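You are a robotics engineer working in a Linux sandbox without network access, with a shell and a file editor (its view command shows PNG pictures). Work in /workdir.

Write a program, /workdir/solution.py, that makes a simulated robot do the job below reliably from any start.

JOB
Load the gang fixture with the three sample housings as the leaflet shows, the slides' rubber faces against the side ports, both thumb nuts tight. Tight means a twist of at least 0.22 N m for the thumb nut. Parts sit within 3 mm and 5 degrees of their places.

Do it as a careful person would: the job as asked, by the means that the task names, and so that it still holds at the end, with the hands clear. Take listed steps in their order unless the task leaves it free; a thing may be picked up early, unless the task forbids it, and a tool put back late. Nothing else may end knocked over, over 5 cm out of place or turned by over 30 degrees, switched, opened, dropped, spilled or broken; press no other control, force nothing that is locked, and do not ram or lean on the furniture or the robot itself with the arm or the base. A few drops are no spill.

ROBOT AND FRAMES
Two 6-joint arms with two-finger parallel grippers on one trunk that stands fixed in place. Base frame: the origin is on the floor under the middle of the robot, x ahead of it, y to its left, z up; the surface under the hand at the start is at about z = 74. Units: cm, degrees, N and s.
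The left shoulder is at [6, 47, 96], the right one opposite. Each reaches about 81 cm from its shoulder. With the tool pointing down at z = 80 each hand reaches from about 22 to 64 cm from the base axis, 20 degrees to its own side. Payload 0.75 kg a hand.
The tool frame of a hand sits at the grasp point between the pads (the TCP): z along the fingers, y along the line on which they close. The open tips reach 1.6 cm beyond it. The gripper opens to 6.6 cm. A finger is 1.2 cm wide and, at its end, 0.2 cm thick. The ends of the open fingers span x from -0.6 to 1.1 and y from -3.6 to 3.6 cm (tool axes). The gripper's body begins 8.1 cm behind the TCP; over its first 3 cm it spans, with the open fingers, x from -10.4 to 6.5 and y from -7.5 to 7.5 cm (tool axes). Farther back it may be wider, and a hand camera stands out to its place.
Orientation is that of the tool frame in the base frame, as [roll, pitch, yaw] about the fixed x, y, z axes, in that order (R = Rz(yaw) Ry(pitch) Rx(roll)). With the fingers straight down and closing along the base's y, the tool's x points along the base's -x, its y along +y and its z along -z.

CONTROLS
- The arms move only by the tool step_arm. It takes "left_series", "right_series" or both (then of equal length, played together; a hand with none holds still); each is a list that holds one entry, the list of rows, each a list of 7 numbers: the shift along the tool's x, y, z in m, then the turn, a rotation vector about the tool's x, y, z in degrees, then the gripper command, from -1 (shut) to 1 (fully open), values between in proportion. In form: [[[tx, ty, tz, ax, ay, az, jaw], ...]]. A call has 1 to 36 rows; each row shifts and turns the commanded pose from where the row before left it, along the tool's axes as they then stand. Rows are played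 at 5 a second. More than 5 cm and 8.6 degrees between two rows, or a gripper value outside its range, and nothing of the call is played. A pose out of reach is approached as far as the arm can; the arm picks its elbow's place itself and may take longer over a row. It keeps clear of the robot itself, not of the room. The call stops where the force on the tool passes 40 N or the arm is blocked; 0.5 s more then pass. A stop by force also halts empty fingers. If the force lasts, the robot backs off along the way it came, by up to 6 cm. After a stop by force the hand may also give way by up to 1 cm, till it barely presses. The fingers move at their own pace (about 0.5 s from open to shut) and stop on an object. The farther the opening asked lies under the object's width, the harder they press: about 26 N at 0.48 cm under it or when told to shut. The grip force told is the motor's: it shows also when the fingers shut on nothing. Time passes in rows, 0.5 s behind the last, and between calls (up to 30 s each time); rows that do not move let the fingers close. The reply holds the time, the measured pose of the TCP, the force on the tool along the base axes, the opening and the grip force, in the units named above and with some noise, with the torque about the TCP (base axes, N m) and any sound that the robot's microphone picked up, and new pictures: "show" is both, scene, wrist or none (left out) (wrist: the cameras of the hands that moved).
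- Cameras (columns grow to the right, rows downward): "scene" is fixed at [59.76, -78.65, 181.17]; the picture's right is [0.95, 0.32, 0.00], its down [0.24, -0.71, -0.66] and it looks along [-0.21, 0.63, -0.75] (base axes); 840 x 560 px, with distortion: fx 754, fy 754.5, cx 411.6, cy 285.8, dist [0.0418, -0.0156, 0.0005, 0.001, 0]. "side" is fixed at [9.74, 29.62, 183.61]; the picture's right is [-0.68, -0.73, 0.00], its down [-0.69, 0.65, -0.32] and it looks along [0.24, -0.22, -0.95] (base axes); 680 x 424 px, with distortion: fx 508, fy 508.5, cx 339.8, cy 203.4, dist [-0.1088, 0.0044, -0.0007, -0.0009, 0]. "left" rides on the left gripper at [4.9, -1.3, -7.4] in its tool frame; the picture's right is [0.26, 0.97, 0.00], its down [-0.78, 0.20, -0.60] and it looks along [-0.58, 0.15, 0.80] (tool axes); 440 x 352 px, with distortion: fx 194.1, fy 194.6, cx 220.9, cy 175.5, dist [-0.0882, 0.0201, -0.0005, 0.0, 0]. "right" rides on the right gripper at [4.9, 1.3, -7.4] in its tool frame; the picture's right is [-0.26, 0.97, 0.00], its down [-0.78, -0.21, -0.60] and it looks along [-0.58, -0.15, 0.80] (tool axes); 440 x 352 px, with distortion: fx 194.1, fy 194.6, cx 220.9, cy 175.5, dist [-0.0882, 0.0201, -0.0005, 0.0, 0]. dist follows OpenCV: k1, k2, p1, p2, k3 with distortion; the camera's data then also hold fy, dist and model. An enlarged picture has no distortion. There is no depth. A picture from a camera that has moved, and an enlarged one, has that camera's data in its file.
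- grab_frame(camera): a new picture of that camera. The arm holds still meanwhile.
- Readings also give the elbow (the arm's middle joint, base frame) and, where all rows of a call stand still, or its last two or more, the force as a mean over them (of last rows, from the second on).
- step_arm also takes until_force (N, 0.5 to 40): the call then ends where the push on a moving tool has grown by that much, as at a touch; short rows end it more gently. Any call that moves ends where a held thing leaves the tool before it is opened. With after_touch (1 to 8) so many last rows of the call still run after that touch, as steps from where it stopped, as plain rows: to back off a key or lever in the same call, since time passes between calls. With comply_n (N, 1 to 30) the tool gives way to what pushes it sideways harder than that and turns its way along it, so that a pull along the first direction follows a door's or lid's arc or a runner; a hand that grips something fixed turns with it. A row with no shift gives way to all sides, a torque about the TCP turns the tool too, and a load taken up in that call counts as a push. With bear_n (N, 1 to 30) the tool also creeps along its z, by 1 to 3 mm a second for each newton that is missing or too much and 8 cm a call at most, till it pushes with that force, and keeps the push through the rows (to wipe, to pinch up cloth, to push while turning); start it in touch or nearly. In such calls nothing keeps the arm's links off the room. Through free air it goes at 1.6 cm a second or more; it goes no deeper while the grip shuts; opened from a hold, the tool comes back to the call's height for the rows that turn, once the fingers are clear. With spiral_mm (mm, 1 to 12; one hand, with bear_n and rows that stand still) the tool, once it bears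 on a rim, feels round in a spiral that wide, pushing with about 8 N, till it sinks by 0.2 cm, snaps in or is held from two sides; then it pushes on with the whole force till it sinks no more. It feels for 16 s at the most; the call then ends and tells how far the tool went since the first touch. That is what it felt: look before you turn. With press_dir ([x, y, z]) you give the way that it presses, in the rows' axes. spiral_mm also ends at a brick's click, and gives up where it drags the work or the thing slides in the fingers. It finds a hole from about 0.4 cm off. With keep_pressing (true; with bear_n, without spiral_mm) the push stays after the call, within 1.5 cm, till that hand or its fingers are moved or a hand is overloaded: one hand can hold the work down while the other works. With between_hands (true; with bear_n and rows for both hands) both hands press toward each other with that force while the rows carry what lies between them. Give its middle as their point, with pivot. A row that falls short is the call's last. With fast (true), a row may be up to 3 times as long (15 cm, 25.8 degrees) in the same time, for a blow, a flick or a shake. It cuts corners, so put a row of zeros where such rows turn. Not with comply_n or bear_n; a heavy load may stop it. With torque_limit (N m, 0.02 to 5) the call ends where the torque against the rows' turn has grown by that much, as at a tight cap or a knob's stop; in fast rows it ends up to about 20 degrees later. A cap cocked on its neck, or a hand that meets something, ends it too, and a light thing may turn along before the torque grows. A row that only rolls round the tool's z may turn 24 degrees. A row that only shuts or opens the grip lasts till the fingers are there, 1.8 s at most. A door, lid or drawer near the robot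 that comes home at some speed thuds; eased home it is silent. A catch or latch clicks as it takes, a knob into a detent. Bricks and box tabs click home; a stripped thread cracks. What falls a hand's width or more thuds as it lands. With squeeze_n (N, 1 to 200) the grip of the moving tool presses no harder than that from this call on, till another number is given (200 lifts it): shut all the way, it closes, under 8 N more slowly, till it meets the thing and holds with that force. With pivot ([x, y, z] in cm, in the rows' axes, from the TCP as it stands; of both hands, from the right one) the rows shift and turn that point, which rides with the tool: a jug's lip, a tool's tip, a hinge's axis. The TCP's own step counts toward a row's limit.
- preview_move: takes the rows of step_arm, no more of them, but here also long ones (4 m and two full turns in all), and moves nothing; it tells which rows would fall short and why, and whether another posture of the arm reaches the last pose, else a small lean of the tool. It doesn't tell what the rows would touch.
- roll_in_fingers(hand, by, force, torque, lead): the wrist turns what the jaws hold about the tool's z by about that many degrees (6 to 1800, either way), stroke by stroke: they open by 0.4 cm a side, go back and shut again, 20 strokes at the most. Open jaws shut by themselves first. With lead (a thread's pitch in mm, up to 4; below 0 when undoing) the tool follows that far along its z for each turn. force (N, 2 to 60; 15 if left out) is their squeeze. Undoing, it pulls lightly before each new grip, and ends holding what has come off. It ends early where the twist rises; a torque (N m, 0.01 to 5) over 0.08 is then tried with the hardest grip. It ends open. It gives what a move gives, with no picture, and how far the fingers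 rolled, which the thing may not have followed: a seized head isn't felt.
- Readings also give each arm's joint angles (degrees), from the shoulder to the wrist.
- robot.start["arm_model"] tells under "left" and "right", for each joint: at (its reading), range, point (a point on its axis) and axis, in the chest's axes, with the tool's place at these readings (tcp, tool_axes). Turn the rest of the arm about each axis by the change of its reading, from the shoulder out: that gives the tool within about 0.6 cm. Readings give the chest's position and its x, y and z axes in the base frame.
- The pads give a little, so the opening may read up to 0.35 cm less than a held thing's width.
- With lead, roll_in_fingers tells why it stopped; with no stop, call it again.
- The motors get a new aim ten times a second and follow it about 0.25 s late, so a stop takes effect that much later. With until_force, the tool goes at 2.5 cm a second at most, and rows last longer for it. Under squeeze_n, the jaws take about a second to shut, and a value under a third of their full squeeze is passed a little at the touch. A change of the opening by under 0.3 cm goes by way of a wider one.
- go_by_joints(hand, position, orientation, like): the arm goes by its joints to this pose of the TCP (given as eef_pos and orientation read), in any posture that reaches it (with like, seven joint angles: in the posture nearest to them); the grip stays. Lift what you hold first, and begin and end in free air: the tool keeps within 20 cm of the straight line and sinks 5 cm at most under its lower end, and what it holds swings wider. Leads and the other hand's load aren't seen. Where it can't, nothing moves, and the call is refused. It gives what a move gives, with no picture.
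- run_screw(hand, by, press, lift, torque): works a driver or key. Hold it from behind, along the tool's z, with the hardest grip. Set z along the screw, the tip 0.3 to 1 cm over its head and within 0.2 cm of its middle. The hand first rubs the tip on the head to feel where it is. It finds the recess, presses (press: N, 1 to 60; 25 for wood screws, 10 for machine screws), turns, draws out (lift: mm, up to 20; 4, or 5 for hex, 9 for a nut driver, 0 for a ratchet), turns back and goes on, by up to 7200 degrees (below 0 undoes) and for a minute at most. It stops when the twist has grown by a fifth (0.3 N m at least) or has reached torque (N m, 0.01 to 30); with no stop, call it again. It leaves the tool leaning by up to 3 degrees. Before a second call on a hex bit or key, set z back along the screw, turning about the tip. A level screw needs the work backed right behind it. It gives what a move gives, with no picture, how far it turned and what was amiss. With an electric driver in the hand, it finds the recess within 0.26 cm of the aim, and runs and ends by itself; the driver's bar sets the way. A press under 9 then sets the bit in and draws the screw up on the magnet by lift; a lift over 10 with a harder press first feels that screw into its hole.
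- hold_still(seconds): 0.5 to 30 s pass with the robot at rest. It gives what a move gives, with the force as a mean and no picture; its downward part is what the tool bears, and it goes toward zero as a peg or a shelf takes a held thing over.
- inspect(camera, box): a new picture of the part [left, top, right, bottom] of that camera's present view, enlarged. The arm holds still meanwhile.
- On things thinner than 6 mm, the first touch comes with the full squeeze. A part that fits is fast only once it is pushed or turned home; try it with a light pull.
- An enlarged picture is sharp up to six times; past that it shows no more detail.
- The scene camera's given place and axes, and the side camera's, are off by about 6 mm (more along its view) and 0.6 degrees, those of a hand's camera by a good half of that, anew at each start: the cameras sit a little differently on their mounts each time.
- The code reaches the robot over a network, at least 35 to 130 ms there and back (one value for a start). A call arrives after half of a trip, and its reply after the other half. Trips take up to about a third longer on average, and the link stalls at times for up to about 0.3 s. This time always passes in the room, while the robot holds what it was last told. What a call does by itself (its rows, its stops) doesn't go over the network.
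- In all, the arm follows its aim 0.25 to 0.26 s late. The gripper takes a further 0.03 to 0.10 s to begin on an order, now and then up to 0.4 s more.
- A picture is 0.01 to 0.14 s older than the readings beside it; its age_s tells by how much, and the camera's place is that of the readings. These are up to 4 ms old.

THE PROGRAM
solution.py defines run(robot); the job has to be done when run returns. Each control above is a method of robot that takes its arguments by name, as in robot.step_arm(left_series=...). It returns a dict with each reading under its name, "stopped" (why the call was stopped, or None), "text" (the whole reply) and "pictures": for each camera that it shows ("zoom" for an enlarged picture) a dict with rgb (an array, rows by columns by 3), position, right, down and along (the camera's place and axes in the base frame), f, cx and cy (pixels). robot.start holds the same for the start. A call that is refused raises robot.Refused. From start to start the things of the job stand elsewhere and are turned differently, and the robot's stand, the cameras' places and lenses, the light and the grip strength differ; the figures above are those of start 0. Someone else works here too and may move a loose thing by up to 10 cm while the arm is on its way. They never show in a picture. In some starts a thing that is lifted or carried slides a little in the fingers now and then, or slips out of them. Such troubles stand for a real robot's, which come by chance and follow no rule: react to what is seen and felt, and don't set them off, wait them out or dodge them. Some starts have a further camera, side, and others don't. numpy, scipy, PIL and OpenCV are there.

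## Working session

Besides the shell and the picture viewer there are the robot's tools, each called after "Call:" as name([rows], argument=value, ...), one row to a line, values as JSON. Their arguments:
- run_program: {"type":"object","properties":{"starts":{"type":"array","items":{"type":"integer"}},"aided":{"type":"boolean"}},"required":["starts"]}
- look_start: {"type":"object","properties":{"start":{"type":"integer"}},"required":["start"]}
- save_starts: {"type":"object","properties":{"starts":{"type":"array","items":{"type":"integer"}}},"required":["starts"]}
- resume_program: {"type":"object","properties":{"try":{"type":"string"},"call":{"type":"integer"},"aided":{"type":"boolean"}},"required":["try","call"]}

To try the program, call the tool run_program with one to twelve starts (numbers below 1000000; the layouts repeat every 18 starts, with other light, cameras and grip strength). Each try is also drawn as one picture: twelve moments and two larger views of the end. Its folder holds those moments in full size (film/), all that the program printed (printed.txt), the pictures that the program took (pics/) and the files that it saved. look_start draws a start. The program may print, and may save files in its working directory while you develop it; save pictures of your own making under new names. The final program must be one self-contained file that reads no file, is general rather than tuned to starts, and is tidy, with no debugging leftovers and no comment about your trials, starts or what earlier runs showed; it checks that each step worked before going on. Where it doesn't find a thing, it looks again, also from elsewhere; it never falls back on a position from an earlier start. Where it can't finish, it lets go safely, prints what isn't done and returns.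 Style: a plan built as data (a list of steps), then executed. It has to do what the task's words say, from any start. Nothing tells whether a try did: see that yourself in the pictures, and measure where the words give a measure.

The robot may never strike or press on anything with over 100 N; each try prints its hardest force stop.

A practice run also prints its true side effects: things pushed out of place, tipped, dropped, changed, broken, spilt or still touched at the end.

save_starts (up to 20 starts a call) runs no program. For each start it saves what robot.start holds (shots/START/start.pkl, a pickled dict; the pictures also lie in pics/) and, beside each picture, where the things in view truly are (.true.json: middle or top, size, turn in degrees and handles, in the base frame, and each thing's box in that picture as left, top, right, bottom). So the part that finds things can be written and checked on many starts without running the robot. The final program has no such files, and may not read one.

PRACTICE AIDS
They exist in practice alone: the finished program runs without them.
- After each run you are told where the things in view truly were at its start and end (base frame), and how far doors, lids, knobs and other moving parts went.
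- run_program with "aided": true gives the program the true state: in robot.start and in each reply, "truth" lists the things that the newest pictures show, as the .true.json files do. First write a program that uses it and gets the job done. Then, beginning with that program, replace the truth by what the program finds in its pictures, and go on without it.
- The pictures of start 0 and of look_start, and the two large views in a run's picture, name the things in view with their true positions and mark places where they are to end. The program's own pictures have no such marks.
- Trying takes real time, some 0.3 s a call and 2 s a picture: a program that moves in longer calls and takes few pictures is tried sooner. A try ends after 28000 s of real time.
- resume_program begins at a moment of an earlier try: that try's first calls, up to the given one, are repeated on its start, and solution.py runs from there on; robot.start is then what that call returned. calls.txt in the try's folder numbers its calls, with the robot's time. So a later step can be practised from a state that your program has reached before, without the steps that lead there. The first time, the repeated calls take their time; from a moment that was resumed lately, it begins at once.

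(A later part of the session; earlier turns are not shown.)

```bash
cd /workdir; cat src/h_bench.py src/i_moves.py
```

```text
# ---------------------------------------------------------------- the bench as the robot knows it

WALLS = Bulk([box_corners((-60, 45), (61, 70), (0, 90)), box_corners((-60, -12.5), (53, 70), (0, 90))])
UNSURVEYED = Bulk([box_corners((-26, 45), (-66, 60), (0, 15)),
                   np.vstack([box_corners((9, 45), (-45, 45), (0,)), box_corners((24, 45), (-45, 45), (27,))])])
ROBOT_PLATE = Bulk([box_corners((-20, 17.8), (-65, 65), (77, 83.6))])


INVENTORY = {HOUSING: 3, SLIDE: 3, BAR: 1, LEAFLET: 1, SLEEVE: 3, NIPPLE: 3, NUT: 2, NIPPLE_HOLDER: 1}


class Thing:
    def __init__(self, kind, T):
        self.kind, self.T, self.missing = kind, T, False
        self.held = self.grip = self.seat = self.wrench = None

    def lost(self, why):
        """Note that the thing's place is no longer known; gives the trouble to raise."""
        if self.seat and self.seat.thing is self:
            self.seat.thing = None
        self.held, self.seat, self.missing = None, None, True
        return Trouble(f"a {self.kind.name} {why}")

    @property
    def middle(self):
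        return apply(self.T, self.kind.shape.middle)

    @property
    def corners(self):
        return apply(self.T, self.kind.shape.corners)


class Bench:
    """Keeps track of the things, and moves the hands among them to look."""

    def __init__(self, robot):
        self.hands = [Hand(robot, side) for side in ("left", "right")]
        self.things, self.views, self.surveyed = [Thing(FIXTURE, pose())], [], False
        self.random = np.random.default_rng(1)

    def all(self, kind):
        return [thing for thing in self.things if thing.kind is kind]

    def bulk(self, without=()):
        return sum((thing.kind.shape.bulk.at(thing.T) for thing in self.things
                    if thing not in without and not thing.missing), Bulk())

    def room(self):
        return WALLS + ROBOT_PLATE.at(self.hands[0].base())

    def terrain(self, without=(), unknown=True):
        bulk = self.bulk(without) + self.room()
        return Terrain(bulk + UNSURVEYED if unknown and not self.surveyed else bulk)

    def expose(self, views, without=()):
        """Give the views their cameras' true places, and all that may hide something in them."""
        others = self.bulk(without)
        for view in views:
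            tool = view.hand.true_pose(view.q)
            view.T, view.blockers = tool @ view.hand.mount, view.hand.fingers(view.width).at(tool) + others
        return views

    def travel(self, hand, goal):
        """Take a hand through free air to these joint readings, after the other hand has made room."""
        for other in self.hands:
            if other is not hand and abs(other.q - other.rest).max() > 8:
                self.travel_alone(other, other.rest)
        self.travel_alone(hand, goal)

    def travel_alone(self, hand, goal):
        if not hand.in_step:
            hand.synchronise()
        hand.follow(find_route(hand, goal, self.terrain([hand.load])), 3.6)

    def viewpoints(self, hand, lowest):
        """Some random joint readings, with their tool poses, at which the hand looks down from free air."""
        q = self.random.uniform([-75, 2, 30, -55, 22, -130], [75, 55, 120, 55, 112, 130], (20000, 6))
        tools = hand.true_pose(q)
        cameras = tools @ hand.mount
        keep = (abs(tools[:, 2, 3] - lowest - 5) < 5) & (tools[:, 2, 2] < -0.6) & (cameras[:, 2, 2] < -0.55)
        keep &= (abs(tools[:, 1, 3]) < 45) & (tools[:, 0, 3] > -32)
        keep[keep] = self.terrain().gaps(tools[keep], gripper(hand.sign, hand.OPEN).body, 2)[0] > 3
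        return q[keep], tools[keep]

    def calibrate(self, hand):
        """Look at the fixture from several sides till the arm's true kinematics are known."""
        if hand is not self.hands[0]:
            hand.stand = self.hands[0].base()
        views, failures, centre = [], 0, 3 * UP
        for _ in range(24):
            q, tools = self.viewpoints(hand, 28 if len(hand.sightings) < 2 else 20)
            shown = hand.would_see(tools, FIXTURE.probes(pose())[0] * (1.0 if hand.sightings else 1.6)).mean(1)
            J = hand.slopes(q, centre) / np.repeat([0.06, 0.15], 3)[:, None]
            gains = np.linalg.slogdet(np.eye(6) + J @ hand.doubt @ np.swapaxes(J, 1, 2))[1] * bool(hand.sightings)
            gains += 8 * shown - 0.1 * np.linalg.norm(tools[:, :3, 3] - centre, axis=1) - abs(q - hand.q).max(1) / 120
            self.travel(hand, q[gains.argmax()])
            views.append(hand.snap())
            if len(views) == 1:
                hand.learn_mount(views)
            hand.table_colour = table_colour(self.expose(views, self.things))
            if hand.sightings:
                fit = fit_shape(views[-1:], FIXTURE.shape, pose(), hand.spread(hand.q, centre), centre, tries=150)
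            else:
                fit = self.first_sighting(views[-1], centre)
            log(hand.side, "calibration view", hand.q, fit.share, fit.count)
            if fit.share > 0.55 and fit.count > 150:
                hand.sight(views[-1], fit)
                failures = 0
            elif (failures := failures + 1) % 3 == 0:
                hand.sightings = []
                hand.calibrate()
            if len(hand.sightings) == 7:
                hand.learn_mount(views)
                hand.calibrate()
                self.views += views
                return
        raise Trouble(f"the {hand.side} camera does not find the fixture")

    def first_sighting(self, view, centre):
        """Search a whole picture for the fixture: roughly by its dark nests, then by its edges."""
        places = grid([[-20, -25], [20, 25]], 1.0)
        place = places[Evidence(NEST_BLOCK, pose(), [view]).rate(pose(places)).argmax()]
        ray, spread = unit(place + centre - view.eye), np.diag([1, 1, 1, 2, 2, 3.0]) ** 2
        spread[:3, :3] += 4 * np.outer(ray, ray)
        fits = [fit_shape([view], FIXTURE.shape, pose(start), spread, start + centre, tries=200)
                for start in place + grid([[-6, -7.5], [7, 8]], 3.0)]
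        return max(fits, key=lambda fit: fit.share * (fit.count > 150))

    def scan(self, hand, area, count, earlier=()):
        """Take pictures of an area of the table, each of what the ones before have shown least."""
        points = grid(area, max(1.5, np.ptp(area, axis=0).max() / 18))
        points[:, 2] = self.terrain(unknown=False).heights(points) + 1
        points = points[points[:, 2] < (14 if self.surveyed else 2.5)]
        views, tried = list(earlier), np.zeros(len(points))
        for _ in range(count):
            seen = sum(view.sees(points) * nearness(view.eye, points) for view in self.expose(views))
            q, tools = (part[:600] for part in self.viewpoints(hand, 19))
            shown = hand.would_see(tools, points) * nearness((tools @ hand.mount)[:, None, :3, 3], points)
            best = (shown @ np.exp(-seen - tried) * (1 - abs(q - hand.q).max(1) / 600)).argmax()
            self.travel(hand, q[best])
            views.append(hand.snap())
            tried += shown[best] / 2
        return views[len(earlier):]

    def survey(self):
        """Look over the table, again and from elsewhere if need be, till all things on it are known."""
        for needed in (0.7, 0.65, 0.6):
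            for hand in self.hands:
                half = np.array([[-24.0, -10], [24, 50]]) * [1, -hand.sign]
                self.views += self.scan(hand, np.sort(half, axis=0), 5, self.views)
            for kind, count in INVENTORY.items():
                area = [[10, -20], [32, 20]] if kind is LEAFLET else WORK_AREA
                while len(self.all(kind)) < count:
                    score, T = recognise(kind, area, self.expose(self.views), self.bulk())
                    if score < needed:
                        break
                    self.things.append(Thing(kind, T))
            missing = [kind for kind, count in INVENTORY.items() if len(self.all(kind)) < count]
            if not missing:
                break
        if any(kind.grips for kind in missing):
            raise Trouble("not all found: " + ", ".join(kind.name for kind in missing))
        for slide in self.all(SLIDE):
            self.find_rubber(slide, self.views)
        slides = np.array([slide.T for slide in self.all(SLIDE)])
        self.things.append(Thing(SLIDE_HOLDER, pose(slides[:, :3, 3].mean(0) * [1, 1, 0], slides[0, :3, :3])))
        self.surveyed = True

    def search(self, thing):
        """Look for a missing thing in ever wider areas around its last known place."""
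        kind, views, last = thing.kind, [], thing.middle
        hands = sorted(self.hands, key=lambda hand: norm(apply(hand.base(), hand.shoulder) - last))
        others = self.bulk(self.all(SLIDE_HOLDER) + self.all(NIPPLE_HOLDER))
        for radius, counts, needed in ((8, (2, 0), 0.9), (14, (2, 2), 0.85), (28, (4, 3), 0.8), (99, (5, 5), 0.68)):
            area = np.clip([last[:2] - radius, last[:2] + radius], *WORK_AREA)
            for hand, count in zip(hands, counts):
                views += self.scan(hand, area, 0 if hand.load else count, views)
            found = [recognise(kind, area, self.expose(views), others)]
            if found[0][0] < needed:
                found += [recognise(kind, area, views, others, level) for level in self.ledges(area)]
                fit = hunt_shape(nearest_views(views, thing.corners), kind.shape, thing.T, np.diag([0.3] * 3 + [80] * 3), last)
                found.append((fit.share + 0.15 * (fit.count > 100), fit.T))
            score, T = max(found, key=lambda pair: pair[0])
            log("   search", kind.name, radius, [round(pair[0], 2) for pair in found], None if T is None else T[:3, 2:].T.ravel())
            if score > needed:
                thing.T, thing.missing = T, False
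                if kind is SLIDE:
                    self.find_rubber(thing, views)
                return
        raise Trouble(f"a {kind.name} is not to be found")

    def ledges(self, area):
        """The heights of the flat tops in an area that a thing may have fallen on."""
        heights = self.terrain().heights(grid(area, 0.5))
        return [level for level in (PLATE, FLOOR, 3.2) if (abs(heights - level) < 0.4).sum() > 30]

    def find_rubber(self, slide, views):
        self.expose(views, [slide])
        slide.T = max((slide.T, slide.T @ pose(R=rot_z(180))), key=lambda T: rubber_shown(T, views))


# ---------------------------------------------------------------- seats, and the way of a thing to its seat

class Seat:
    """A place for a thing, on the fixture or on the thing in another seat.

    entry is how high the thing is when it begins to enter, and marks are its points that have to be in line then.
    lead is how far toward +x it had best go on the lower and on the upper part of its way down.
    """

    def __init__(self, name, kind, offset, entry, under=None, marks=((0, 0, 0),), lead=(0, 0)):
        self.name, self.kind, self.offset, self.entry, self.under = name, kind, pose(offset), entry, under
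        self.marks, self.lead, self.entered, self.thing = np.array(marks, float), lead, min(0.77, entry - 0.05), None

    @property
    def T(self):
        if self.under is None:
            return self.offset
        return (self.under.thing or self.under).T @ self.offset

    def way(self, height):
        """Where the thing should be at this height, relative to its place."""
        return np.interp(height, (4.5, 6.5), self.lead) * X + height * UP


def fixture_seats():
    seats = []
    for name, y in zip(("left", "middle", "right"), NESTS):
        nest = Seat(f"{name} housing", HOUSING, (-1.5, y, FLOOR), 1.75, marks=(-4 * X, 6 * X), lead=(-0.1, -0.1))
        port = Seat(f"{name} sleeve", SLEEVE, PORT - 0.84 * UP, 0.84, nest)
        seats += [nest, Seat(f"{name} slide", SLIDE, (6.65, y, FLOOR), 8.95, lead=(-0.1, 0.1)), port,
                  Seat(f"{name} nipple", NIPPLE, 0.64 * UP, 1.21, port)]
    seats.append(Seat("bar", BAR, (PORT_X, 0, PLATE + 11.03), 2.25, marks=np.outer(STUDS, Y)))
    seats += [Seat(f"{name} nut", NUT, (PORT_X, y, STUD_TOP - 0.2), 0.2) for name, y in zip(("left", "right"), STUDS)]
    return {seat.name: seat for seat in seats}


class Stop:
    """Where a thing may be brought, a seat or a place on the table, and what its further way would cost.

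    With a sweep, the thing is not let go of there, but drawn that far over the table as a rake.
    """

    def __init__(self, T, seat=None, onward=0.0, sweep=None):
        self.T, self.seat, self.onward, self.sweep = T, seat, onward, sweep
        self.rise = 0.7 + (seat.entry if seat else 2.5 * (T[2, 3] > 0.3))


def stop_costs(hand, kind, grips, stops, terrain):
    """The cost of each grip at each stop, with the thing turned in the best of its equal ways."""
    poses, rises = np.array([stop.T for stop in stops]), np.array([stop.rise for stop in stops])
    costs = grip_costs(hand, kind, grips, poses, rises, terrain).min(1)
    swept = [k for k, stop in enumerate(stops) if stop.sweep is not None]
    for share in (0.5, 1) if swept else ():
        further = shifted(poses[swept], [share * stops[k].sweep for k in swept])
        costs[swept] = np.maximum(costs[swept], grip_costs(hand, kind, grips, further, rises[swept], terrain).min(1))
    return np.where(np.outer([bool(stop.seat) for stop in stops], [grip.loose for grip in grips]), np.inf, costs)


def rake_stops(hands, thing, terrain):
    """Ways to push a small thing over the table, with an upright slide, to or toward where it can be gripped."""
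    kind, middle, stops = thing.kind, thing.middle * (X + Y), []
    outline, foot = (thing.corners - middle) * (X + Y), grid([[-1, -2.6], [1.1, 2.7]], 0.4)
    ways = (circle(36) * np.arange(5, 27, 3)[:, None, None]).reshape(-1, 3)
    ways = ways[terrain.gaps(pose(middle + np.linspace(0 * ways, ways, 24)), 0.6 * outline, 0)[0].min(0) > -0.05]
    if not len(ways):
        return []
    ends, apart = [Stop(pose(middle + way)) for way in ways], np.linalg.norm(ways[:, None] - ways, axis=2)
    costs = np.min([stop_costs(hand, kind, kind.grips, ends, terrain).min(1) for hand in hands], 0)
    costs = np.minimum(costs, 6 + (np.minimum(costs, 99) + 0.7 * apart).min(1))
    for way, cost in zip(ways, (apart < 3.3) @ costs / (apart < 3.3).sum(1)):
        for skew, aside, flip in box_corners(both_ways(0, 10, 20), both_ways(0, 0.7, 1.3), (0, 180)):
            R = rot_z(heading(way) + skew)
            T = pose(middle + R @ [(outline @ R[:, 0]).min() - 1.3, aside, 0.7], R @ rot_z(flip))
            adrift = abs(0.7 * np.radians(skew) * norm(way) + aside)
            if adrift < 2 and terrain.gaps(shifted(T, np.linspace(0 * way, way, 24)), foot, 0)[0].min() > 0:
                stops.append(Stop(T, onward=2 * cost + 0.15 * norm(way) + abs(aside) + adrift ** 2, sweep=way + 0.7 * unit(way)))
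    return sorted(stops, key=lambda stop: stop.onward)[:600]


def table_stops(kind, things, terrain):
    """Free places for such things to stand upright, or, if one of them does not, also to lie on their side."""
    rests = kind.rests[:1 + any(thing.T[2, 2] < 0.9 for thing in things)]
    return [Stop(T) for rest in rests for T in free_places(kind, rest, terrain, 900 // max(len(kind.symmetries), 2))]


def rate_stops(hands, kind, goals, relays, terrain):
    """Work out what it costs to get from each relay stop, by further ones if need be, to one of the goals."""
    stops = goals + relays
    costs = np.hstack([stop_costs(hand, kind, kind.grips, stops, terrain) for hand in hands])
    tolls = np.array([6 + 2 * (kind is SLIDE and not stop.seat) for stop in relays])
    onward = np.r_[[stop.onward for stop in goals], tolls * np.inf]
    for _ in range(3):
        onward[len(goals):] = tolls + (costs + (costs + onward[:, None]).min(0)).min(1)[len(goals):]
    for stop, cost in zip(stops, onward):
        stop.onward = cost
    return [stop for stop in stops if np.isfinite(stop.onward)]


class Carry:
    """The easiest way for a hand to bring a thing to one of these stops."""

    def __init__(self, hand, thing, stops, terrain):
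        self.hand, self.thing, self.cost, kind = hand, thing, np.inf, thing.kind
        if thing.held is None:
            grips = kind.grips
            first = grip_costs(hand, kind, grips, [thing.T], [Stop(thing.T, thing.seat).rise], terrain)[0]
        else:
            grips, first = [thing.grip], np.array([[0 if hand.load is thing else np.inf]])
        usable = np.nonzero(np.isfinite(first.min(0)))[0]
        if len(usable) and stops:
            costs = stop_costs(hand, kind, [grips[g] for g in usable], stops, terrain)
            costs += first.min(0)[usable] + [[stop.onward] for stop in stops]
            stop, g = np.unravel_index(costs.argmin(), costs.shape)
            self.cost, self.stop, self.grip = costs.min(), stops[stop], grips[usable[g]]
            self.pick = thing.T @ kind.symmetries[first[:, usable[g]].argmin()] @ self.grip.T
            last = grip_costs(hand, kind, [self.grip], [self.stop.T], [self.stop.rise], terrain)
            self.target = self.stop.T @ kind.symmetries[last.argmin()]
```

```bash
cd /workdir; cat src/j_skills.py
```

```text
# ---------------------------------------------------------------- picking up and putting down

# How far off a thing may lie, as a twist: first as a rule, then after a mishap.
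ON_TABLE = [(0.3, 0.3, 0.12, 0.25, 0.25, 2), (0.8, 0.8, 0.2, 0.5, 0.5, 6)]
IN_FINGERS = [(0.15, 0.08, 0.15, 0.3, 0.4, 0.8), (0.6, 0.15, 0.6, 1.5, 8, 2)]
JUST_PUT = [(0.2, 0.2, 0.15, 0.7, 0.7, 1.5), (0.5, 0.3, 0.5, 4, 7, 2)]
ON_FIXTURE = [(0.15, 0.15, 0.1, 0.2, 0.2, 0.6)]


def above(hand, T, height):
    """A tool pose above T, drawn in toward the shoulder where the arm doesn't reach that."""
    inward = unit((apply(hand.base(), hand.shoulder) - T[:3, 3]) * (X + Y))
    poses = shifted(T, height * UP + np.outer(np.arange(0, 6, 0.3), inward))
    return poses[np.minimum(hand.joints(poses)[1], 0.5).argmax()]


def displacement(kind, A, B):
    """How far, in cm and degrees, a thing in pose B lies from pose A."""
    turns = [norm(turn_of(R.T @ B[:3, :3])) for R in (A @ kind.symmetries)[:, :3, :3]]
    angle = angle_between(A[:3, 2], B[:3, 2]) if len(turns) > 2 else min(turns)
    return norm(apply(A, kind.shape.middle) - apply(B, kind.shape.middle)), angle


class Wrench:
    """A hand as it stands to turn one nut: with its fingertips clear of the bar, and its wrist turned back."""

    LEVEL, SPAN, TORQUE = STUD_TOP + 0.58, 165, 0.3

    def __init__(self, hand, tool):
        self.hand, self.turns = hand, 0.0
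        self.tool = tool @ pose(R=rot_z(-self.SPAN - hand.joints(tool)[0][5]))

    def stroke(self, end):
        """Turn the wrist to this reading; says whether it got there before the torque rose."""
        hand, begin = self.hand, self.hand.q[5]
        try:
            hand.roll(end, 36, torque_limit=self.TORQUE)
        except Trouble:
            if "torque" not in hand.reply["stopped"]:
                raise
        self.turns += (hand.q[5] - begin) / 360
        log("      stroke", hand.q[5] - begin, self.turns, hand.tool[:3, 3], hand.reply[hand.side + "_ft_torque"][2], hand.width, hand.reply["stopped"] and "STOP")
        return not hand.reply["stopped"]


class Handler(Bench):
    """Picks things up and puts them down, by sight."""

    def close_up(self, hand, points):
        """A new picture, enlarged on these points."""
        view = hand.snap((points[:, None] + box_corners(*[(-0.5, 0.5)] * 3)).reshape(-1, 3))
        view.focus = (points.min(0) + points.max(0)) / 2
        if hand.load:
            hand.load.T = hand.tool @ hand.load.held
        return view

    def locate(self, thing, view, spreads, shape=None):
        """The fit of a thing in a picture, near to where it is thought to be; None if there is no good one."""
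        centre, axes, best, needed = view.focus, np.eye(6), None, 0.45
        if thing.held is not None:
            centre, axes = apply(view.hand.tool, thing.grip.pad), np.kron(np.eye(2), view.hand.tool[:3, :3])
        for deviations, find in zip(spreads, (partial(fit_shape, tries=100), hunt_shape)):
            spread = axes * np.square(deviations) @ axes.T
            fit = find(self.expose([view], [thing]), shape or thing.kind.shape, thing.T, spread, centre)
            surprise = fit.temper(thing.T, spread, view.pixel_size(centre))
            log("      look", view.number, thing.kind.name, spreads.index(deviations), twist_between(thing.T, fit.T, centre), fit.share, fit.count, float(surprise))
            if fit.share > needed and fit.count > 25:
                best, needed = fit, fit.share + (0.07 if surprise < 10 else -0.03)
            view.fitted = thing.kind.name, thing.T, (best or fit).T, view.blockers
            if needed > 0.8 and surprise < 10:
                break
        if best and len(thing.kind.symmetries) > 2:
            best.T = best.T @ pose(R=rot_z(-heading((inverse(thing.T) @ best.T)[:, 0])))
        return best

    def confirm(self, hand, thing):
        """See exactly where a thing lies, and, if it lies on its side, which way round."""
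        view, expected = self.close_up(hand, thing.corners), thing.T
        fits = []
        for flip in (0, 180) if abs(expected[2, 2]) < 0.5 else (0,):
            thing.T = twisted(expected, np.r_[0, 0, 0, 0, 0, flip], thing.middle)
            fits.append(self.locate(thing, view, ON_TABLE))
        if not any(fits):
            raise thing.lost("is not where it was")
        best = max(filter(None, fits), key=lambda fit: fit.share + 0.03 * (fit is fits[0]))
        thing.T = best.T
        if best is not fits[0]:
            raise Trouble(f"a {thing.kind.name} lies the other way round")

    def hover(self, hand, T, height):
        self.travel(hand, hand.joints(above(hand, T, height))[0])

    def rise(self, hand, T, clear):
        """Go straight up from T till clear, and some way on."""
        hand.glide(shifted(T, clear * UP), np.zeros(3), 1.2)
        hand.glide(above(hand, T, clear + 2.5), np.zeros(3), 2.0)

    def line_up(self, hand, T, marks, tolerance):
        """Bring these points of the tool to where they lie in pose T. Sticky joints follow best on the way down."""
        tip = marks.mean(0)
        for _ in range(5):
            hand.glide(above(hand, T, 1.0), tip, 1.2)
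            hand.sink(T, tip)
            misses = hand.miss(T, marks)
            log("      line up", misses.ravel())
            if np.linalg.norm(misses[:, :2], axis=1).max() < tolerance:
                break

    def pick(self, carry):
        """Grip a thing and lift it."""
        hand, thing, grip = carry.hand, carry.thing, carry.grip
        thing.T, hand.opening = carry.pick @ inverse(grip.T), grip.width + PLAY
        self.hover(hand, carry.pick, max(4.5, thing.corners[:, 2].max() + 3 - carry.pick[2, 3]))
        self.confirm(hand, thing)
        tool = thing.T @ grip.T
        self.line_up(hand, tool, grip.pad[None], 0.22)
        hand.set_opening(0.0)
        log("      width", hand.width, grip.width, hand.miss(tool, grip.pad))
        if abs(hand.width - grip.width + 0.1) > 0.4:
            hand.set_opening(grip.width + PLAY)
            raise thing.lost("was missed")
        clear = Stop(thing.T, thing.seat).rise
        if thing.seat:
            thing.seat.thing = thing.seat = None
        hand.load, thing.grip = thing, grip
        thing.held = shifted(inverse(grip.T), hand.miss(tool, grip.pad) @ hand.tool[:3, :3] * [1, 0, 1])
        self.rise(hand, tool, clear)

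    def check_hold(self, hand):
        """See how the thing lies in the fingers. Unless that is as planned, the way on has to be planned anew."""
        thing = hand.load
        thing.T = hand.tool @ thing.held
        if not hand.holds():
            raise Trouble(f"the fingers have shut on the {thing.kind.name}")
        seen = self.locate(thing, self.close_up(hand, thing.corners), IN_FINGERS)
        if seen:
            thing.T, thing.held = seen.T, inverse(hand.tool) @ seen.T
            off, angle = displacement(thing.kind, inverse(thing.grip.T), thing.held)
            if off > 0.55 or angle > 5:
                thing.grip = thing.grip.changed(inverse(thing.held), angle > 12)
                raise Trouble(f"the {thing.kind.name} has slid in the fingers")
        elif not thing.grip.loose:
            thing.grip = thing.grip.changed(thing.grip.T, True)
            raise Trouble(f"the {thing.kind.name} is not seen in the fingers")

    def look_at_seat(self, hand, seat, error):
        """A picture of a seat, and how the hand's reckoning displaces things there: as given, unless it shows that."""
        base = seat.under.thing if seat.under else self.things[0]
        size = 3.0 if seat.under or seat.kind is NUT else 9.0
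        view = self.close_up(hand, (apply(seat.T, seat.marks)[:, None] + box_corners(*[(-size, size)] * 2, (0, size))).reshape(-1, 3))
        seen = self.locate(base, view, ON_FIXTURE, PORT_RIM if base.kind is HOUSING else None)
        return view, seen.T @ inverse(base.T) if seen and seen.count > 60 else error

    def insert(self, hand, seat, target):
        """Lower the thing in the hand, a little at a time, into its seat at this pose; says whether it went in."""
        thing = hand.load
        tool, marks = target @ inverse(thing.held), apply(thing.held, seat.marks)
        tip = marks.mean(0)
        self.line_up(hand, shifted(tool, seat.way(seat.entry + 0.35)), marks, 0.1 + 0.05 * (len(marks) > 1))
        height, step, unloaded = -hand.miss(tool, tip)[2], 0.9, hand.upthrust
        while height > 0.1 and step < 1.8:
            level, last = shifted(tool, seat.way(height)), height
            if norm(hand.miss(level, tip)) > 0.17 and step < 1:
                hand.glide(level, tip, 0.6, free=False)
                log("      trim", hand.miss(tool, tip))
            hand.glide(shifted(tool, seat.way(max(height, 0.5) - step)), tip, 0.6, free=height > 5.5)
            height = -hand.miss(tool, tip)[2]
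            log("      insert", step, hand.miss(tool, tip), hand.reply[hand.side + "_contact_force"])
            step = 0.9 if height < last - 0.2 else step + 0.4
            if hand.upthrust > unloaded + 4.5 and (step > 1 or height < seat.entered):
                break
        if height > seat.entered:
            hand.relax()
            self.rise(hand, tool, seat.entry + 0.7)
        return height <= seat.entered

    def let_go(self, hand):
        thing = hand.load
        hand.relax()
        hand.set_opening(thing.grip.width + PLAY)
        thing.T, thing.held, hand.load = hand.tool @ thing.held, None, None
        self.rise(hand, hand.tool, max(2.0, thing.corners[:, 2].max() + 0.5 - hand.tool[2, 3]))

    def set_down(self, hand, target):
        """Put the thing in the hand on the table, and see where it has come to rest."""
        thing = hand.load
        tool, foot = target @ inverse(thing.held), thing.held[:3, 3]
        self.line_up(hand, shifted(tool, 0.5 * UP), foot[None], 0.5)
        for depth in (0.15, 0.45, 0.8):
            hand.glide(shifted(tool, -depth * UP), foot, 0.4, free=False)
            log("      set down", hand.miss(tool, foot))
            if hand.miss(tool, foot)[2] > -0.15:
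                break
        self.let_go(hand)
        thing.T = target
        self.confirm(hand, thing)

    def sweep(self, hand, stop):
        """Lower the slide in the hand to just over the table, and draw it along."""
        tool, foot = stop.T @ inverse(hand.load.held), hand.load.held[:3, 3]
        self.line_up(hand, shifted(tool, 3.3 * UP), foot[None], 0.3)
        hand.sink(tool, foot)
        for share in (0.3, 0.65, 1):
            hand.glide(shifted(tool, share * stop.sweep), foot, 0.35)
            log("      sweep", hand.miss(shifted(tool, share * stop.sweep), foot))
        hand.glide(shifted(tool, stop.sweep - 0.6 * unit(stop.sweep)), foot, 0.35)
        self.rise(hand, hand.tool, 3.5)

    def check_seated(self, hand, thing, seat, target, error):
        """See whether a thing that was let go of sits in its seat."""
        thing.T, thing.seat = target, seat
        view, error = self.look_at_seat(hand, seat, error)
        thing.T = error @ target
        seen = self.locate(thing, view, JUST_PUT)
        if seen is None:
            raise thing.lost("is not where it was put")
        thing.T = inverse(error) @ seen.T
        off, angle = displacement(thing.kind, target, thing.T)
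        log("      put off", off, angle)
        if off < 0.3 + 0.04 * seat.entry and angle < min(5, 45 / thing.kind.size):
            thing.T, seat.thing = seat.T, thing

    def peek(self, hand, tool):
        """How far a hand must stand back from over a seat to see it past the small thing that it holds."""
        back, ray = -unit(tool[:3, 0] * (X + Y)), tool[:3, :3] @ (hand.load.held - hand.mount)[:3, 3]
        return back * max(0, 3.0 + 3.5 * (ray @ back) / ray[2]) * (hand.load.kind.size < 5)

    def put(self, carry):
        """Bring the thing in the hand to its stop."""
        hand, thing, stop, seat = carry.hand, carry.thing, carry.stop, carry.stop.seat
        for attempt in range(7):
            tool = carry.target @ inverse(thing.held)
            back = self.peek(hand, tool) * bool(seat)
            self.hover(hand, shifted(tool, back), stop.rise + 2.8)
            self.check_hold(hand)
            if seat is None:
                return self.set_down(hand, carry.target) if stop.sweep is None else self.sweep(hand, stop)
            error = self.look_at_seat(hand, seat, pose())[1]
            if norm(back) > 1.5:
                hand.glide(above(hand, tool, stop.rise + 2.2), np.zeros(3), 1.5)
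            nudges = [0.3 * Y, 0.15 * X, 0.5 * Y] if seat.kind is SLIDE else [0.12 * X, 0.12 * Y, 0 * X]
            target = shifted(error @ carry.target, (attempt > 1) * (-1) ** attempt * nudges[attempt // 2 - 1])
            if self.insert(hand, seat, target):
                if seat.kind is NUT:
                    return self.start_thread(hand, seat, target)
                self.let_go(hand)
                return self.check_seated(hand, thing, seat, carry.target, error)
        thing.grip.cost += 4
        thing.grip = thing.grip.changed(thing.grip.T, True)
        raise Trouble(f"the {seat.name} does not go in")

    def start_thread(self, hand, seat, target):
        """Give the nut in the hand its first turns."""
        nut, tool = hand.load, target @ inverse(hand.load.held)
        nut.wrench = Wrench(hand, pose(target[:3, 3] * (X + Y) + Wrench.LEVEL * UP, tool[:3, :3]) @ pose(-nut.grip.pad))
        nut.wrench.stroke(Wrench.SPAN)
        nut.T, nut.held, hand.load, nut.seat, seat.thing = seat.T, None, None, seat, nut
        while nut.wrench.turns < 4.4:
            if not self.turn_nut(nut, 2 * Wrench.SPAN):
                raise Trouble(f"the {seat.name} binds")
        self.leave_nut(nut)

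    def turn_nut(self, nut, angle):
        """Grip a nut anew and turn it; says whether it went all that way."""
        wrench, hand = nut.wrench, nut.wrench.hand
        hand.set_opening(nut.grip.width + PLAY)
        hand.roll(-Wrench.SPAN, 16)
        for _ in range(4):
            miss = hand.miss(wrench.tool, nut.grip.pad)
            if norm(miss[:2]) < 0.22 and abs(miss[2]) < 0.24:
                break
            self.line_up(hand, wrench.tool, nut.grip.pad[None], 0.22)
        hand.set_opening(0.0)
        if abs(hand.width - nut.grip.width) > 0.4:
            raise nut.lost("is not on its stud")
        return wrench.stroke(angle - Wrench.SPAN)

    def leave_nut(self, nut):
        hand = nut.wrench.hand
        hand.set_opening(nut.grip.width + PLAY)
        self.rise(hand, hand.tool, 2.0)
```

```bash
cd /workdir; cat src/k_job.py; cat xlog.py x11.py
```

```text
# ---------------------------------------------------------------- the job

ORDER = [HOUSING, SLIDE, SLEEVE, NIPPLE, BAR, NUT]


class Loader(Handler):
    """Does the steps of the job. A step that meets with trouble can be begun again."""

    def __init__(self, robot):
        super().__init__(robot)
        self.robot, self.seats, self.due = robot, fixture_seats(), []

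    def loads(self):
        return [hand.load for hand in self.hands if hand.load]

    def easiest(self, things, stops):
        """The easiest carry of one of these things to one of these stops; None if there is none."""
        terrains = [self.terrain([thing]) for thing in things]
        carries = [Carry(hand, thing, stops, terrain) for thing, terrain in zip(things, terrains) for hand in self.hands]
        return min((carry for carry in carries if np.isfinite(carry.cost)), key=lambda carry: carry.cost, default=None)

    def plan_carry(self, things, goals):
        """The first carry on the easiest way of one of these things to one of the goals."""
        kind, seat = things[0].kind, goals[0].seat
        carry = self.easiest(things, goals)
        if carry and carry.cost < 9 + goals[0].onward:
            return carry
        terrain = self.terrain(things if len(things) == 1 else ())
        spare = [Stop(other.T, other) for other in self.seats.values()
                 if seat and other.kind is kind is not NUT and other is not seat and not other.thing]
        return self.easiest(things, rate_stops(self.hands, kind, goals, spare + table_stops(kind, things, terrain), terrain))

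    def move(self, carry):
        log("   carry", carry.hand.side, carry.thing.kind.name, carry.thing.T[:3, 3], "to", carry.stop.seat and carry.stop.seat.name, carry.target[:3, 3], "sweep", carry.stop.sweep, "tilt", round(angle_between(carry.grip.T[:3, 2], -UP)), "yaw", round(heading(carry.grip.T[:3, 1])), "w", carry.grip.width, "cost", float(carry.cost), "t", carry.hand.reply["t"])
        if carry.thing.held is None:
            self.pick(carry)
        self.put(carry)

    def terrain_at_turn(self, thing):
        """What will stand in the way when it is a thing's turn to be loaded."""
        before = ORDER[:ORDER.index(thing.kind)]
        loaded = sum((seat.kind.shape.bulk.at(seat.T) for seat in self.seats.values() if seat.kind in before), self.room())
        return Terrain(self.bulk([thing] + [other for other in self.things if other.kind in before]) + loaded)

    def set_out(self, thing):
        """Put a thing on the table where it is easy to take to a seat; says whether there is a way to."""
        goals = [Stop(seat.T, seat) for seat in self.seats.values() if seat.kind is thing.kind]
        places = table_stops(thing.kind, [thing], self.terrain([thing]))
        rated = rate_stops(self.hands, thing.kind, goals, places, self.terrain_at_turn(thing))
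        carry = self.easiest([thing], rated[len(goals):])
        if carry:
            self.move(carry)
        return bool(carry)

    def rake(self, thing):
        """Push a small thing that no hand can grip to where one can; says whether there is a way to."""
        goals = rake_stops(self.hands, thing, self.terrain([thing])) if thing.kind.size < 5 else []
        slides = [slide for slide in self.all(SLIDE) if not slide.seat] or self.all(SLIDE)
        for _ in range(4):
            carry = self.plan_carry(slides, goals) if goals else None
            if carry is None:
                return False
            slides, thing.missing = [carry.thing], carry.stop.sweep is not None
            self.move(carry)
            if thing.missing:
                thing.T = shifted(thing.T, carry.stop.sweep)
                self.recover()
                return True
        return False

    def fetch(self, *kinds):
        """Set out, within easy reach, those things that the loaded fixture would be in the way of."""
        things = self.loads() + [thing for kind in kinds for thing in self.all(kind) if thing.held is None]
        for thing in things * 5:
            if thing in things:
                later = self.terrain_at_turn(thing)
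                cost = min(stop_costs(hand, thing.kind, thing.kind.grips, [Stop(thing.T)], later).min() for hand in self.hands)
                if thing.held is None and cost < (2.2 if thing.kind is BAR else 5) or self.set_out(thing):
                    things.remove(thing)
                else:
                    self.rake(thing)

    def fill(self, seat):
        """Bring a thing to a seat, or, if none can be gripped, at least within reach."""
        things = self.loads() or [thing for thing in self.all(seat.kind) if not (thing.seat and thing.seat.thing is thing)]
        if things[0].kind is not seat.kind:
            return self.set_out(things[0])
        for _ in range(5):
            carry = self.plan_carry(things, [Stop(seat.T, seat)])
            if carry is None:
                if not any(self.rake(thing) for thing in things if thing.held is None):
                    raise Trouble(f"no way to bring a {seat.kind.name} to its seat")
                return
            things = [carry.thing]
            self.move(carry)
            if seat.thing:
                return

    def load(self, name):
        """Fill the seat of that name, after any earlier one that has been emptied."""
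        self.due.append(self.seats[name])
        for _ in range(6):
            empty = [seat for seat in self.due if not seat.thing]
            if not empty:
                return
            self.fill(empty[0])
        raise Trouble(f"the {name} is not in its seat")

    def tighten(self, name):
        """Turn a nut till it has taken the full torque in a slow stroke."""
        self.load(name)
        nut = self.seats[name].thing
        hand, angle = nut.wrench.hand, 110
        hand.opening = nut.grip.width + PLAY
        self.hover(hand, nut.wrench.tool, 4.0)
        while (free := self.turn_nut(nut, angle)) or angle > 110:
            angle = 2 * Wrench.SPAN if free else 110
            if nut.wrench.turns > 12:
                raise nut.lost("does not get tight")
        self.leave_nut(nut)
        if nut.wrench.turns < 4:
            raise Trouble(f"the {name} binds")

    def calibrate_hand(self, number):
        self.calibrate(self.hands[number])

    def park(self):
        for hand in self.hands:
            self.travel_alone(hand, hand.rest)

    def back_off(self, hand):
        """Let go of what is not the hand's load, and rise clear of all things."""
        hand.relax()
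        if hand.load and not hand.holds():
            hand.load.T = hand.tool @ hand.load.held
            print(hand.load.lost("has left the fingers"))
            hand.load = None
        if not hand.load and hand.opening == 0:
            hand.set_opening(min(hand.width + PLAY, hand.OPEN))
        gap = self.terrain([hand.load]).gaps(hand.tool, hand.outline(), 1)[0]
        if gap < 1:
            self.rise(hand, hand.tool, min(max(-gap, 1.5), 10))

    def recover(self):
        for hand in self.hands:
            self.back_off(hand)
        for thing in self.things:
            if thing.missing:
                for load in self.loads():
                    self.set_out(load)
                self.search(thing)
                for seat in self.seats.values():
                    off = thing.T[:3, 3] - seat.T[:3, 3]
                    if seat.kind is thing.kind and norm(off[:2]) < 1 and off[2] > -0.5:
                        thing.seat = seat

    def do(self, step, *arguments):
        """Do a step of the plan, and say whether it worked in the end."""
        for attempt in range(8):
            try:
                if attempt:
                    self.recover()
                step(self, *arguments)
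                return True
            except (Trouble, self.robot.Refused) as trouble:
                print(f"{step.__name__}: {trouble}")
        return False

    def give_up(self):
        """Put down what the hands hold, and take them out of the way."""
        for thing in self.loads():
            carry = self.easiest([thing], table_stops(thing.kind, [thing], self.terrain([thing])))
            if carry:
                self.hover(carry.hand, carry.target @ inverse(thing.held), 4.0)
                self.set_down(carry.hand, carry.target)
        self.park()


PLAN = [
    (Loader.calibrate_hand, 0), (Loader.calibrate_hand, 1), (Loader.survey,),
    (Loader.fetch, BAR), (Loader.fetch, SLEEVE, NIPPLE), (Loader.fetch, NUT),
    *[(Loader.load, f"{place} housing") for place in ("right", "middle", "left")],
    *[(Loader.load, f"{place} slide") for place in ("middle", "left", "right")],
    *[(Loader.load, f"{place} sleeve") for place in ("left", "middle", "right")],
    *[(Loader.load, f"{place} nipple") for place in ("left", "middle", "right")],
    (Loader.load, "bar"), (Loader.load, "right nut"), (Loader.load, "left nut"),
    *[(Loader.tighten, f"{place} nut") for place in ("left", "right", "left", "right")],
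    (Loader.park,),
]


def run(robot):
    loader = Loader(robot)
    for number, step in enumerate(PLAN):
        if not loader.do(*step):
            for thing in loader.things:
                thing.missing = False
            loader.do(Loader.give_up)
            print("Not done:", "; ".join(" ".join([step.__name__, *map(str, what)]) for step, *what in PLAN[number:]))
            return
    print("The fixture is loaded and both nuts are tight.")


import pickle, time, builtins, resource
_LOG = open("log.txt", "w")
np.set_printoptions(precision=2, suppress=True, linewidth=200)
def log(*a):
    builtins.print(*[round(x, 2) if isinstance(x, float) else x for x in a], file=_LOG, flush=True)
RECENT, COUNT = [], [0]
_VIEWS = open("views.pkl", "wb")
def flush_views(keep):
    while len(RECENT) > keep:
        v=RECENT.pop(0); d={k:x for k,x in v.__dict__.items() if k not in('hand','blockers','blurred','rgb')}; d['side']=v.hand.side
        d['fitted']=d['fitted'][:3]+((d['fitted'][3].planes.astype('f4'),d['fitted'][3].middles,d['fitted'][3].radii),) if 'fitted' in d else None
        if d['fitted'] is None: del d['fitted']
        d['jpg']=cv2.imencode('.png',v.rgb)[1]; pickle.dump(d,_VIEWS); _VIEWS.flush()
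_snap = Hand.snap
def snap(self, points=None):
    flush_views(0)
    v = _snap(self, points); RECENT.append(v); v.number = COUNT[0]; COUNT[0] += 1; return v
Hand.snap = snap
def dump(b, name, extra=None):
    flush_views(0)
    H={h.side:{k:getattr(h,k) for k in('stand','errors','doubt','mount','nominal','sightings','table_colour','q')} for h in b.hands}
    pickle.dump(dict(views=[],hands=H,extra=extra,things=[(t.kind.name,t.T,t.seat) for t in b.things]),open(name,'wb'))
import os, re, glob, traceback
KINDS={k.name:k for k in list(globals().values()) if isinstance(k,Kind)}
TRUE_NAMES={'sample housing':'housing','blanking slide':'slide','clamp bar':'bar','sealing sleeve':'sleeve','test nipple':'nipple','thumb nut':'nut'}
FIX={**{s:(47,11) for s in(0,2,8,9,13,15,16)},**{s:(57,1) for s in(1,3,7,11,14)},5:(52,6),10:(52,6),4:(47,6),6:(47,21),12:(42,6),17:(42,6)}
def save_state(b,name,step):
    H={h.side:{k:getattr(h,k) for k in('stand','errors','doubt','mount','nominal','sightings','table_colour','sag','slack','aim','command','in_step','opening')} for h in b.hands}
    W={t.seat.name:(t.wrench.hand.side,t.wrench.tool,t.wrench.turns) for t in b.things if t.wrench and t.seat}
    pickle.dump(dict(hands=H,step=step,views=[],extra=None,t=b.hands[0].reply['t'],wrenches=W,things=[(t.kind.name,t.T,t.seat and t.seat.name) for t in b.things]),open(name,'wb'))
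def load_state(b,path,keys=None):
    S=pickle.load(open(path,'rb'))
    for h in b.hands: h.__dict__.update({k:v for k,v in S['hands'][h.side].items() if k!='q'})
    b.things=[Thing(KINDS[n],T) for n,T,_ in S['things']]; b.surveyed=True
    for t,(n,T,seat) in zip(b.things,S['things']):
        if seat: t.seat=b.seats[seat]; t.seat.thing=t
        if seat in S.get('wrenches',{}):
            side,tool,turns=S['wrenches'][seat]; t.wrench=Wrench(b.hands[side=='right'],tool); t.wrench.turns=turns; t.grip=NUT.grips[-1]
    return S.get('step',0)
def true_near(b,thing,every=False):
    tr=b.robot.grab_frame(camera='scene').get('truth')
    if not tr: return
    O=np.r_[FIX[b.start%18],74]
    L=sorted([x for x in tr if TRUE_NAMES.get(x['name'])==thing.kind.name],key=lambda x:norm(x['centre']-O-thing.middle))
    for x in L[:3 if every else 1]:
        log('      TRUTH',thing.kind.name,'centre',np.array(x['centre'])-O,'believed',thing.middle,'foot',round(x['foot_top_z'][0]-74,2),'yaw',x['yaw'],'tilt',x['tilt'])
_move=Loader.move
def move(self,carry):
    try: _move(self,carry)
    except Trouble: true_near(self,carry.thing,True); raise
    true_near(self,carry.thing)
Loader.move=move
_print=builtins.print
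def print(*a): log('!!',*a,'t',now())
def now(): return max(h.reply['t'] for h in B.hands)
_search=Loader.search
def search(self,thing):
    try: _search(self,thing)
    finally: true_near(self,thing,True)
Loader.search=search
def run(robot):
    global B
    start=int(re.search(r'start(\d+)',os.getcwd()).group(1)) if 'start' in os.getcwd() else None
    log(os.getcwd())
    B=b=Loader(robot); first=0; b.start=start
    try:
        old=sorted(glob.glob(f'/workdir/runs/*_start{start}/step3.pkl'))[::-1]
        old=[o for o in old if int(o.split('/')[3][:3])>30]+sorted(glob.glob(f'/workdir/runs/017_start{start}/state.pkl'))
        if RESUME: first=load_state(b,RESUME)+SHIFT
        elif old and REUSE:
            keep=[{k:getattr(h,k) for k in('sag','slack','aim','command','in_step','opening')} for h in b.hands]
            load_state(b,old[0]); first=3
            for h,k in zip(b.hands,keep): h.__dict__.update(k)
        for k,(step,*a) in enumerate(PLAN):
            if k<first or k>=LAST: continue
            log('STEP',k,step.__name__,*a,'t',now(),'cpu',time.process_time(),'MB',resource.getrusage(0).ru_maxrss>>10)
            if k>2: save_state(b,f'step{k}.pkl',k)
            if not b.do(step,*a): _print('FAILED step',k,*a); log('FAILED'); break
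        else: _print('DONE'); log('DONE',now())
    except Exception:
        log(traceback.format_exc()); _print(traceback.format_exc()[-300:])
    finally:
        for t in b.things: t.seat=None
        dump(b,'state.pkl')
RESUME=None; LAST=99; SHIFT=0; REUSE=True
```

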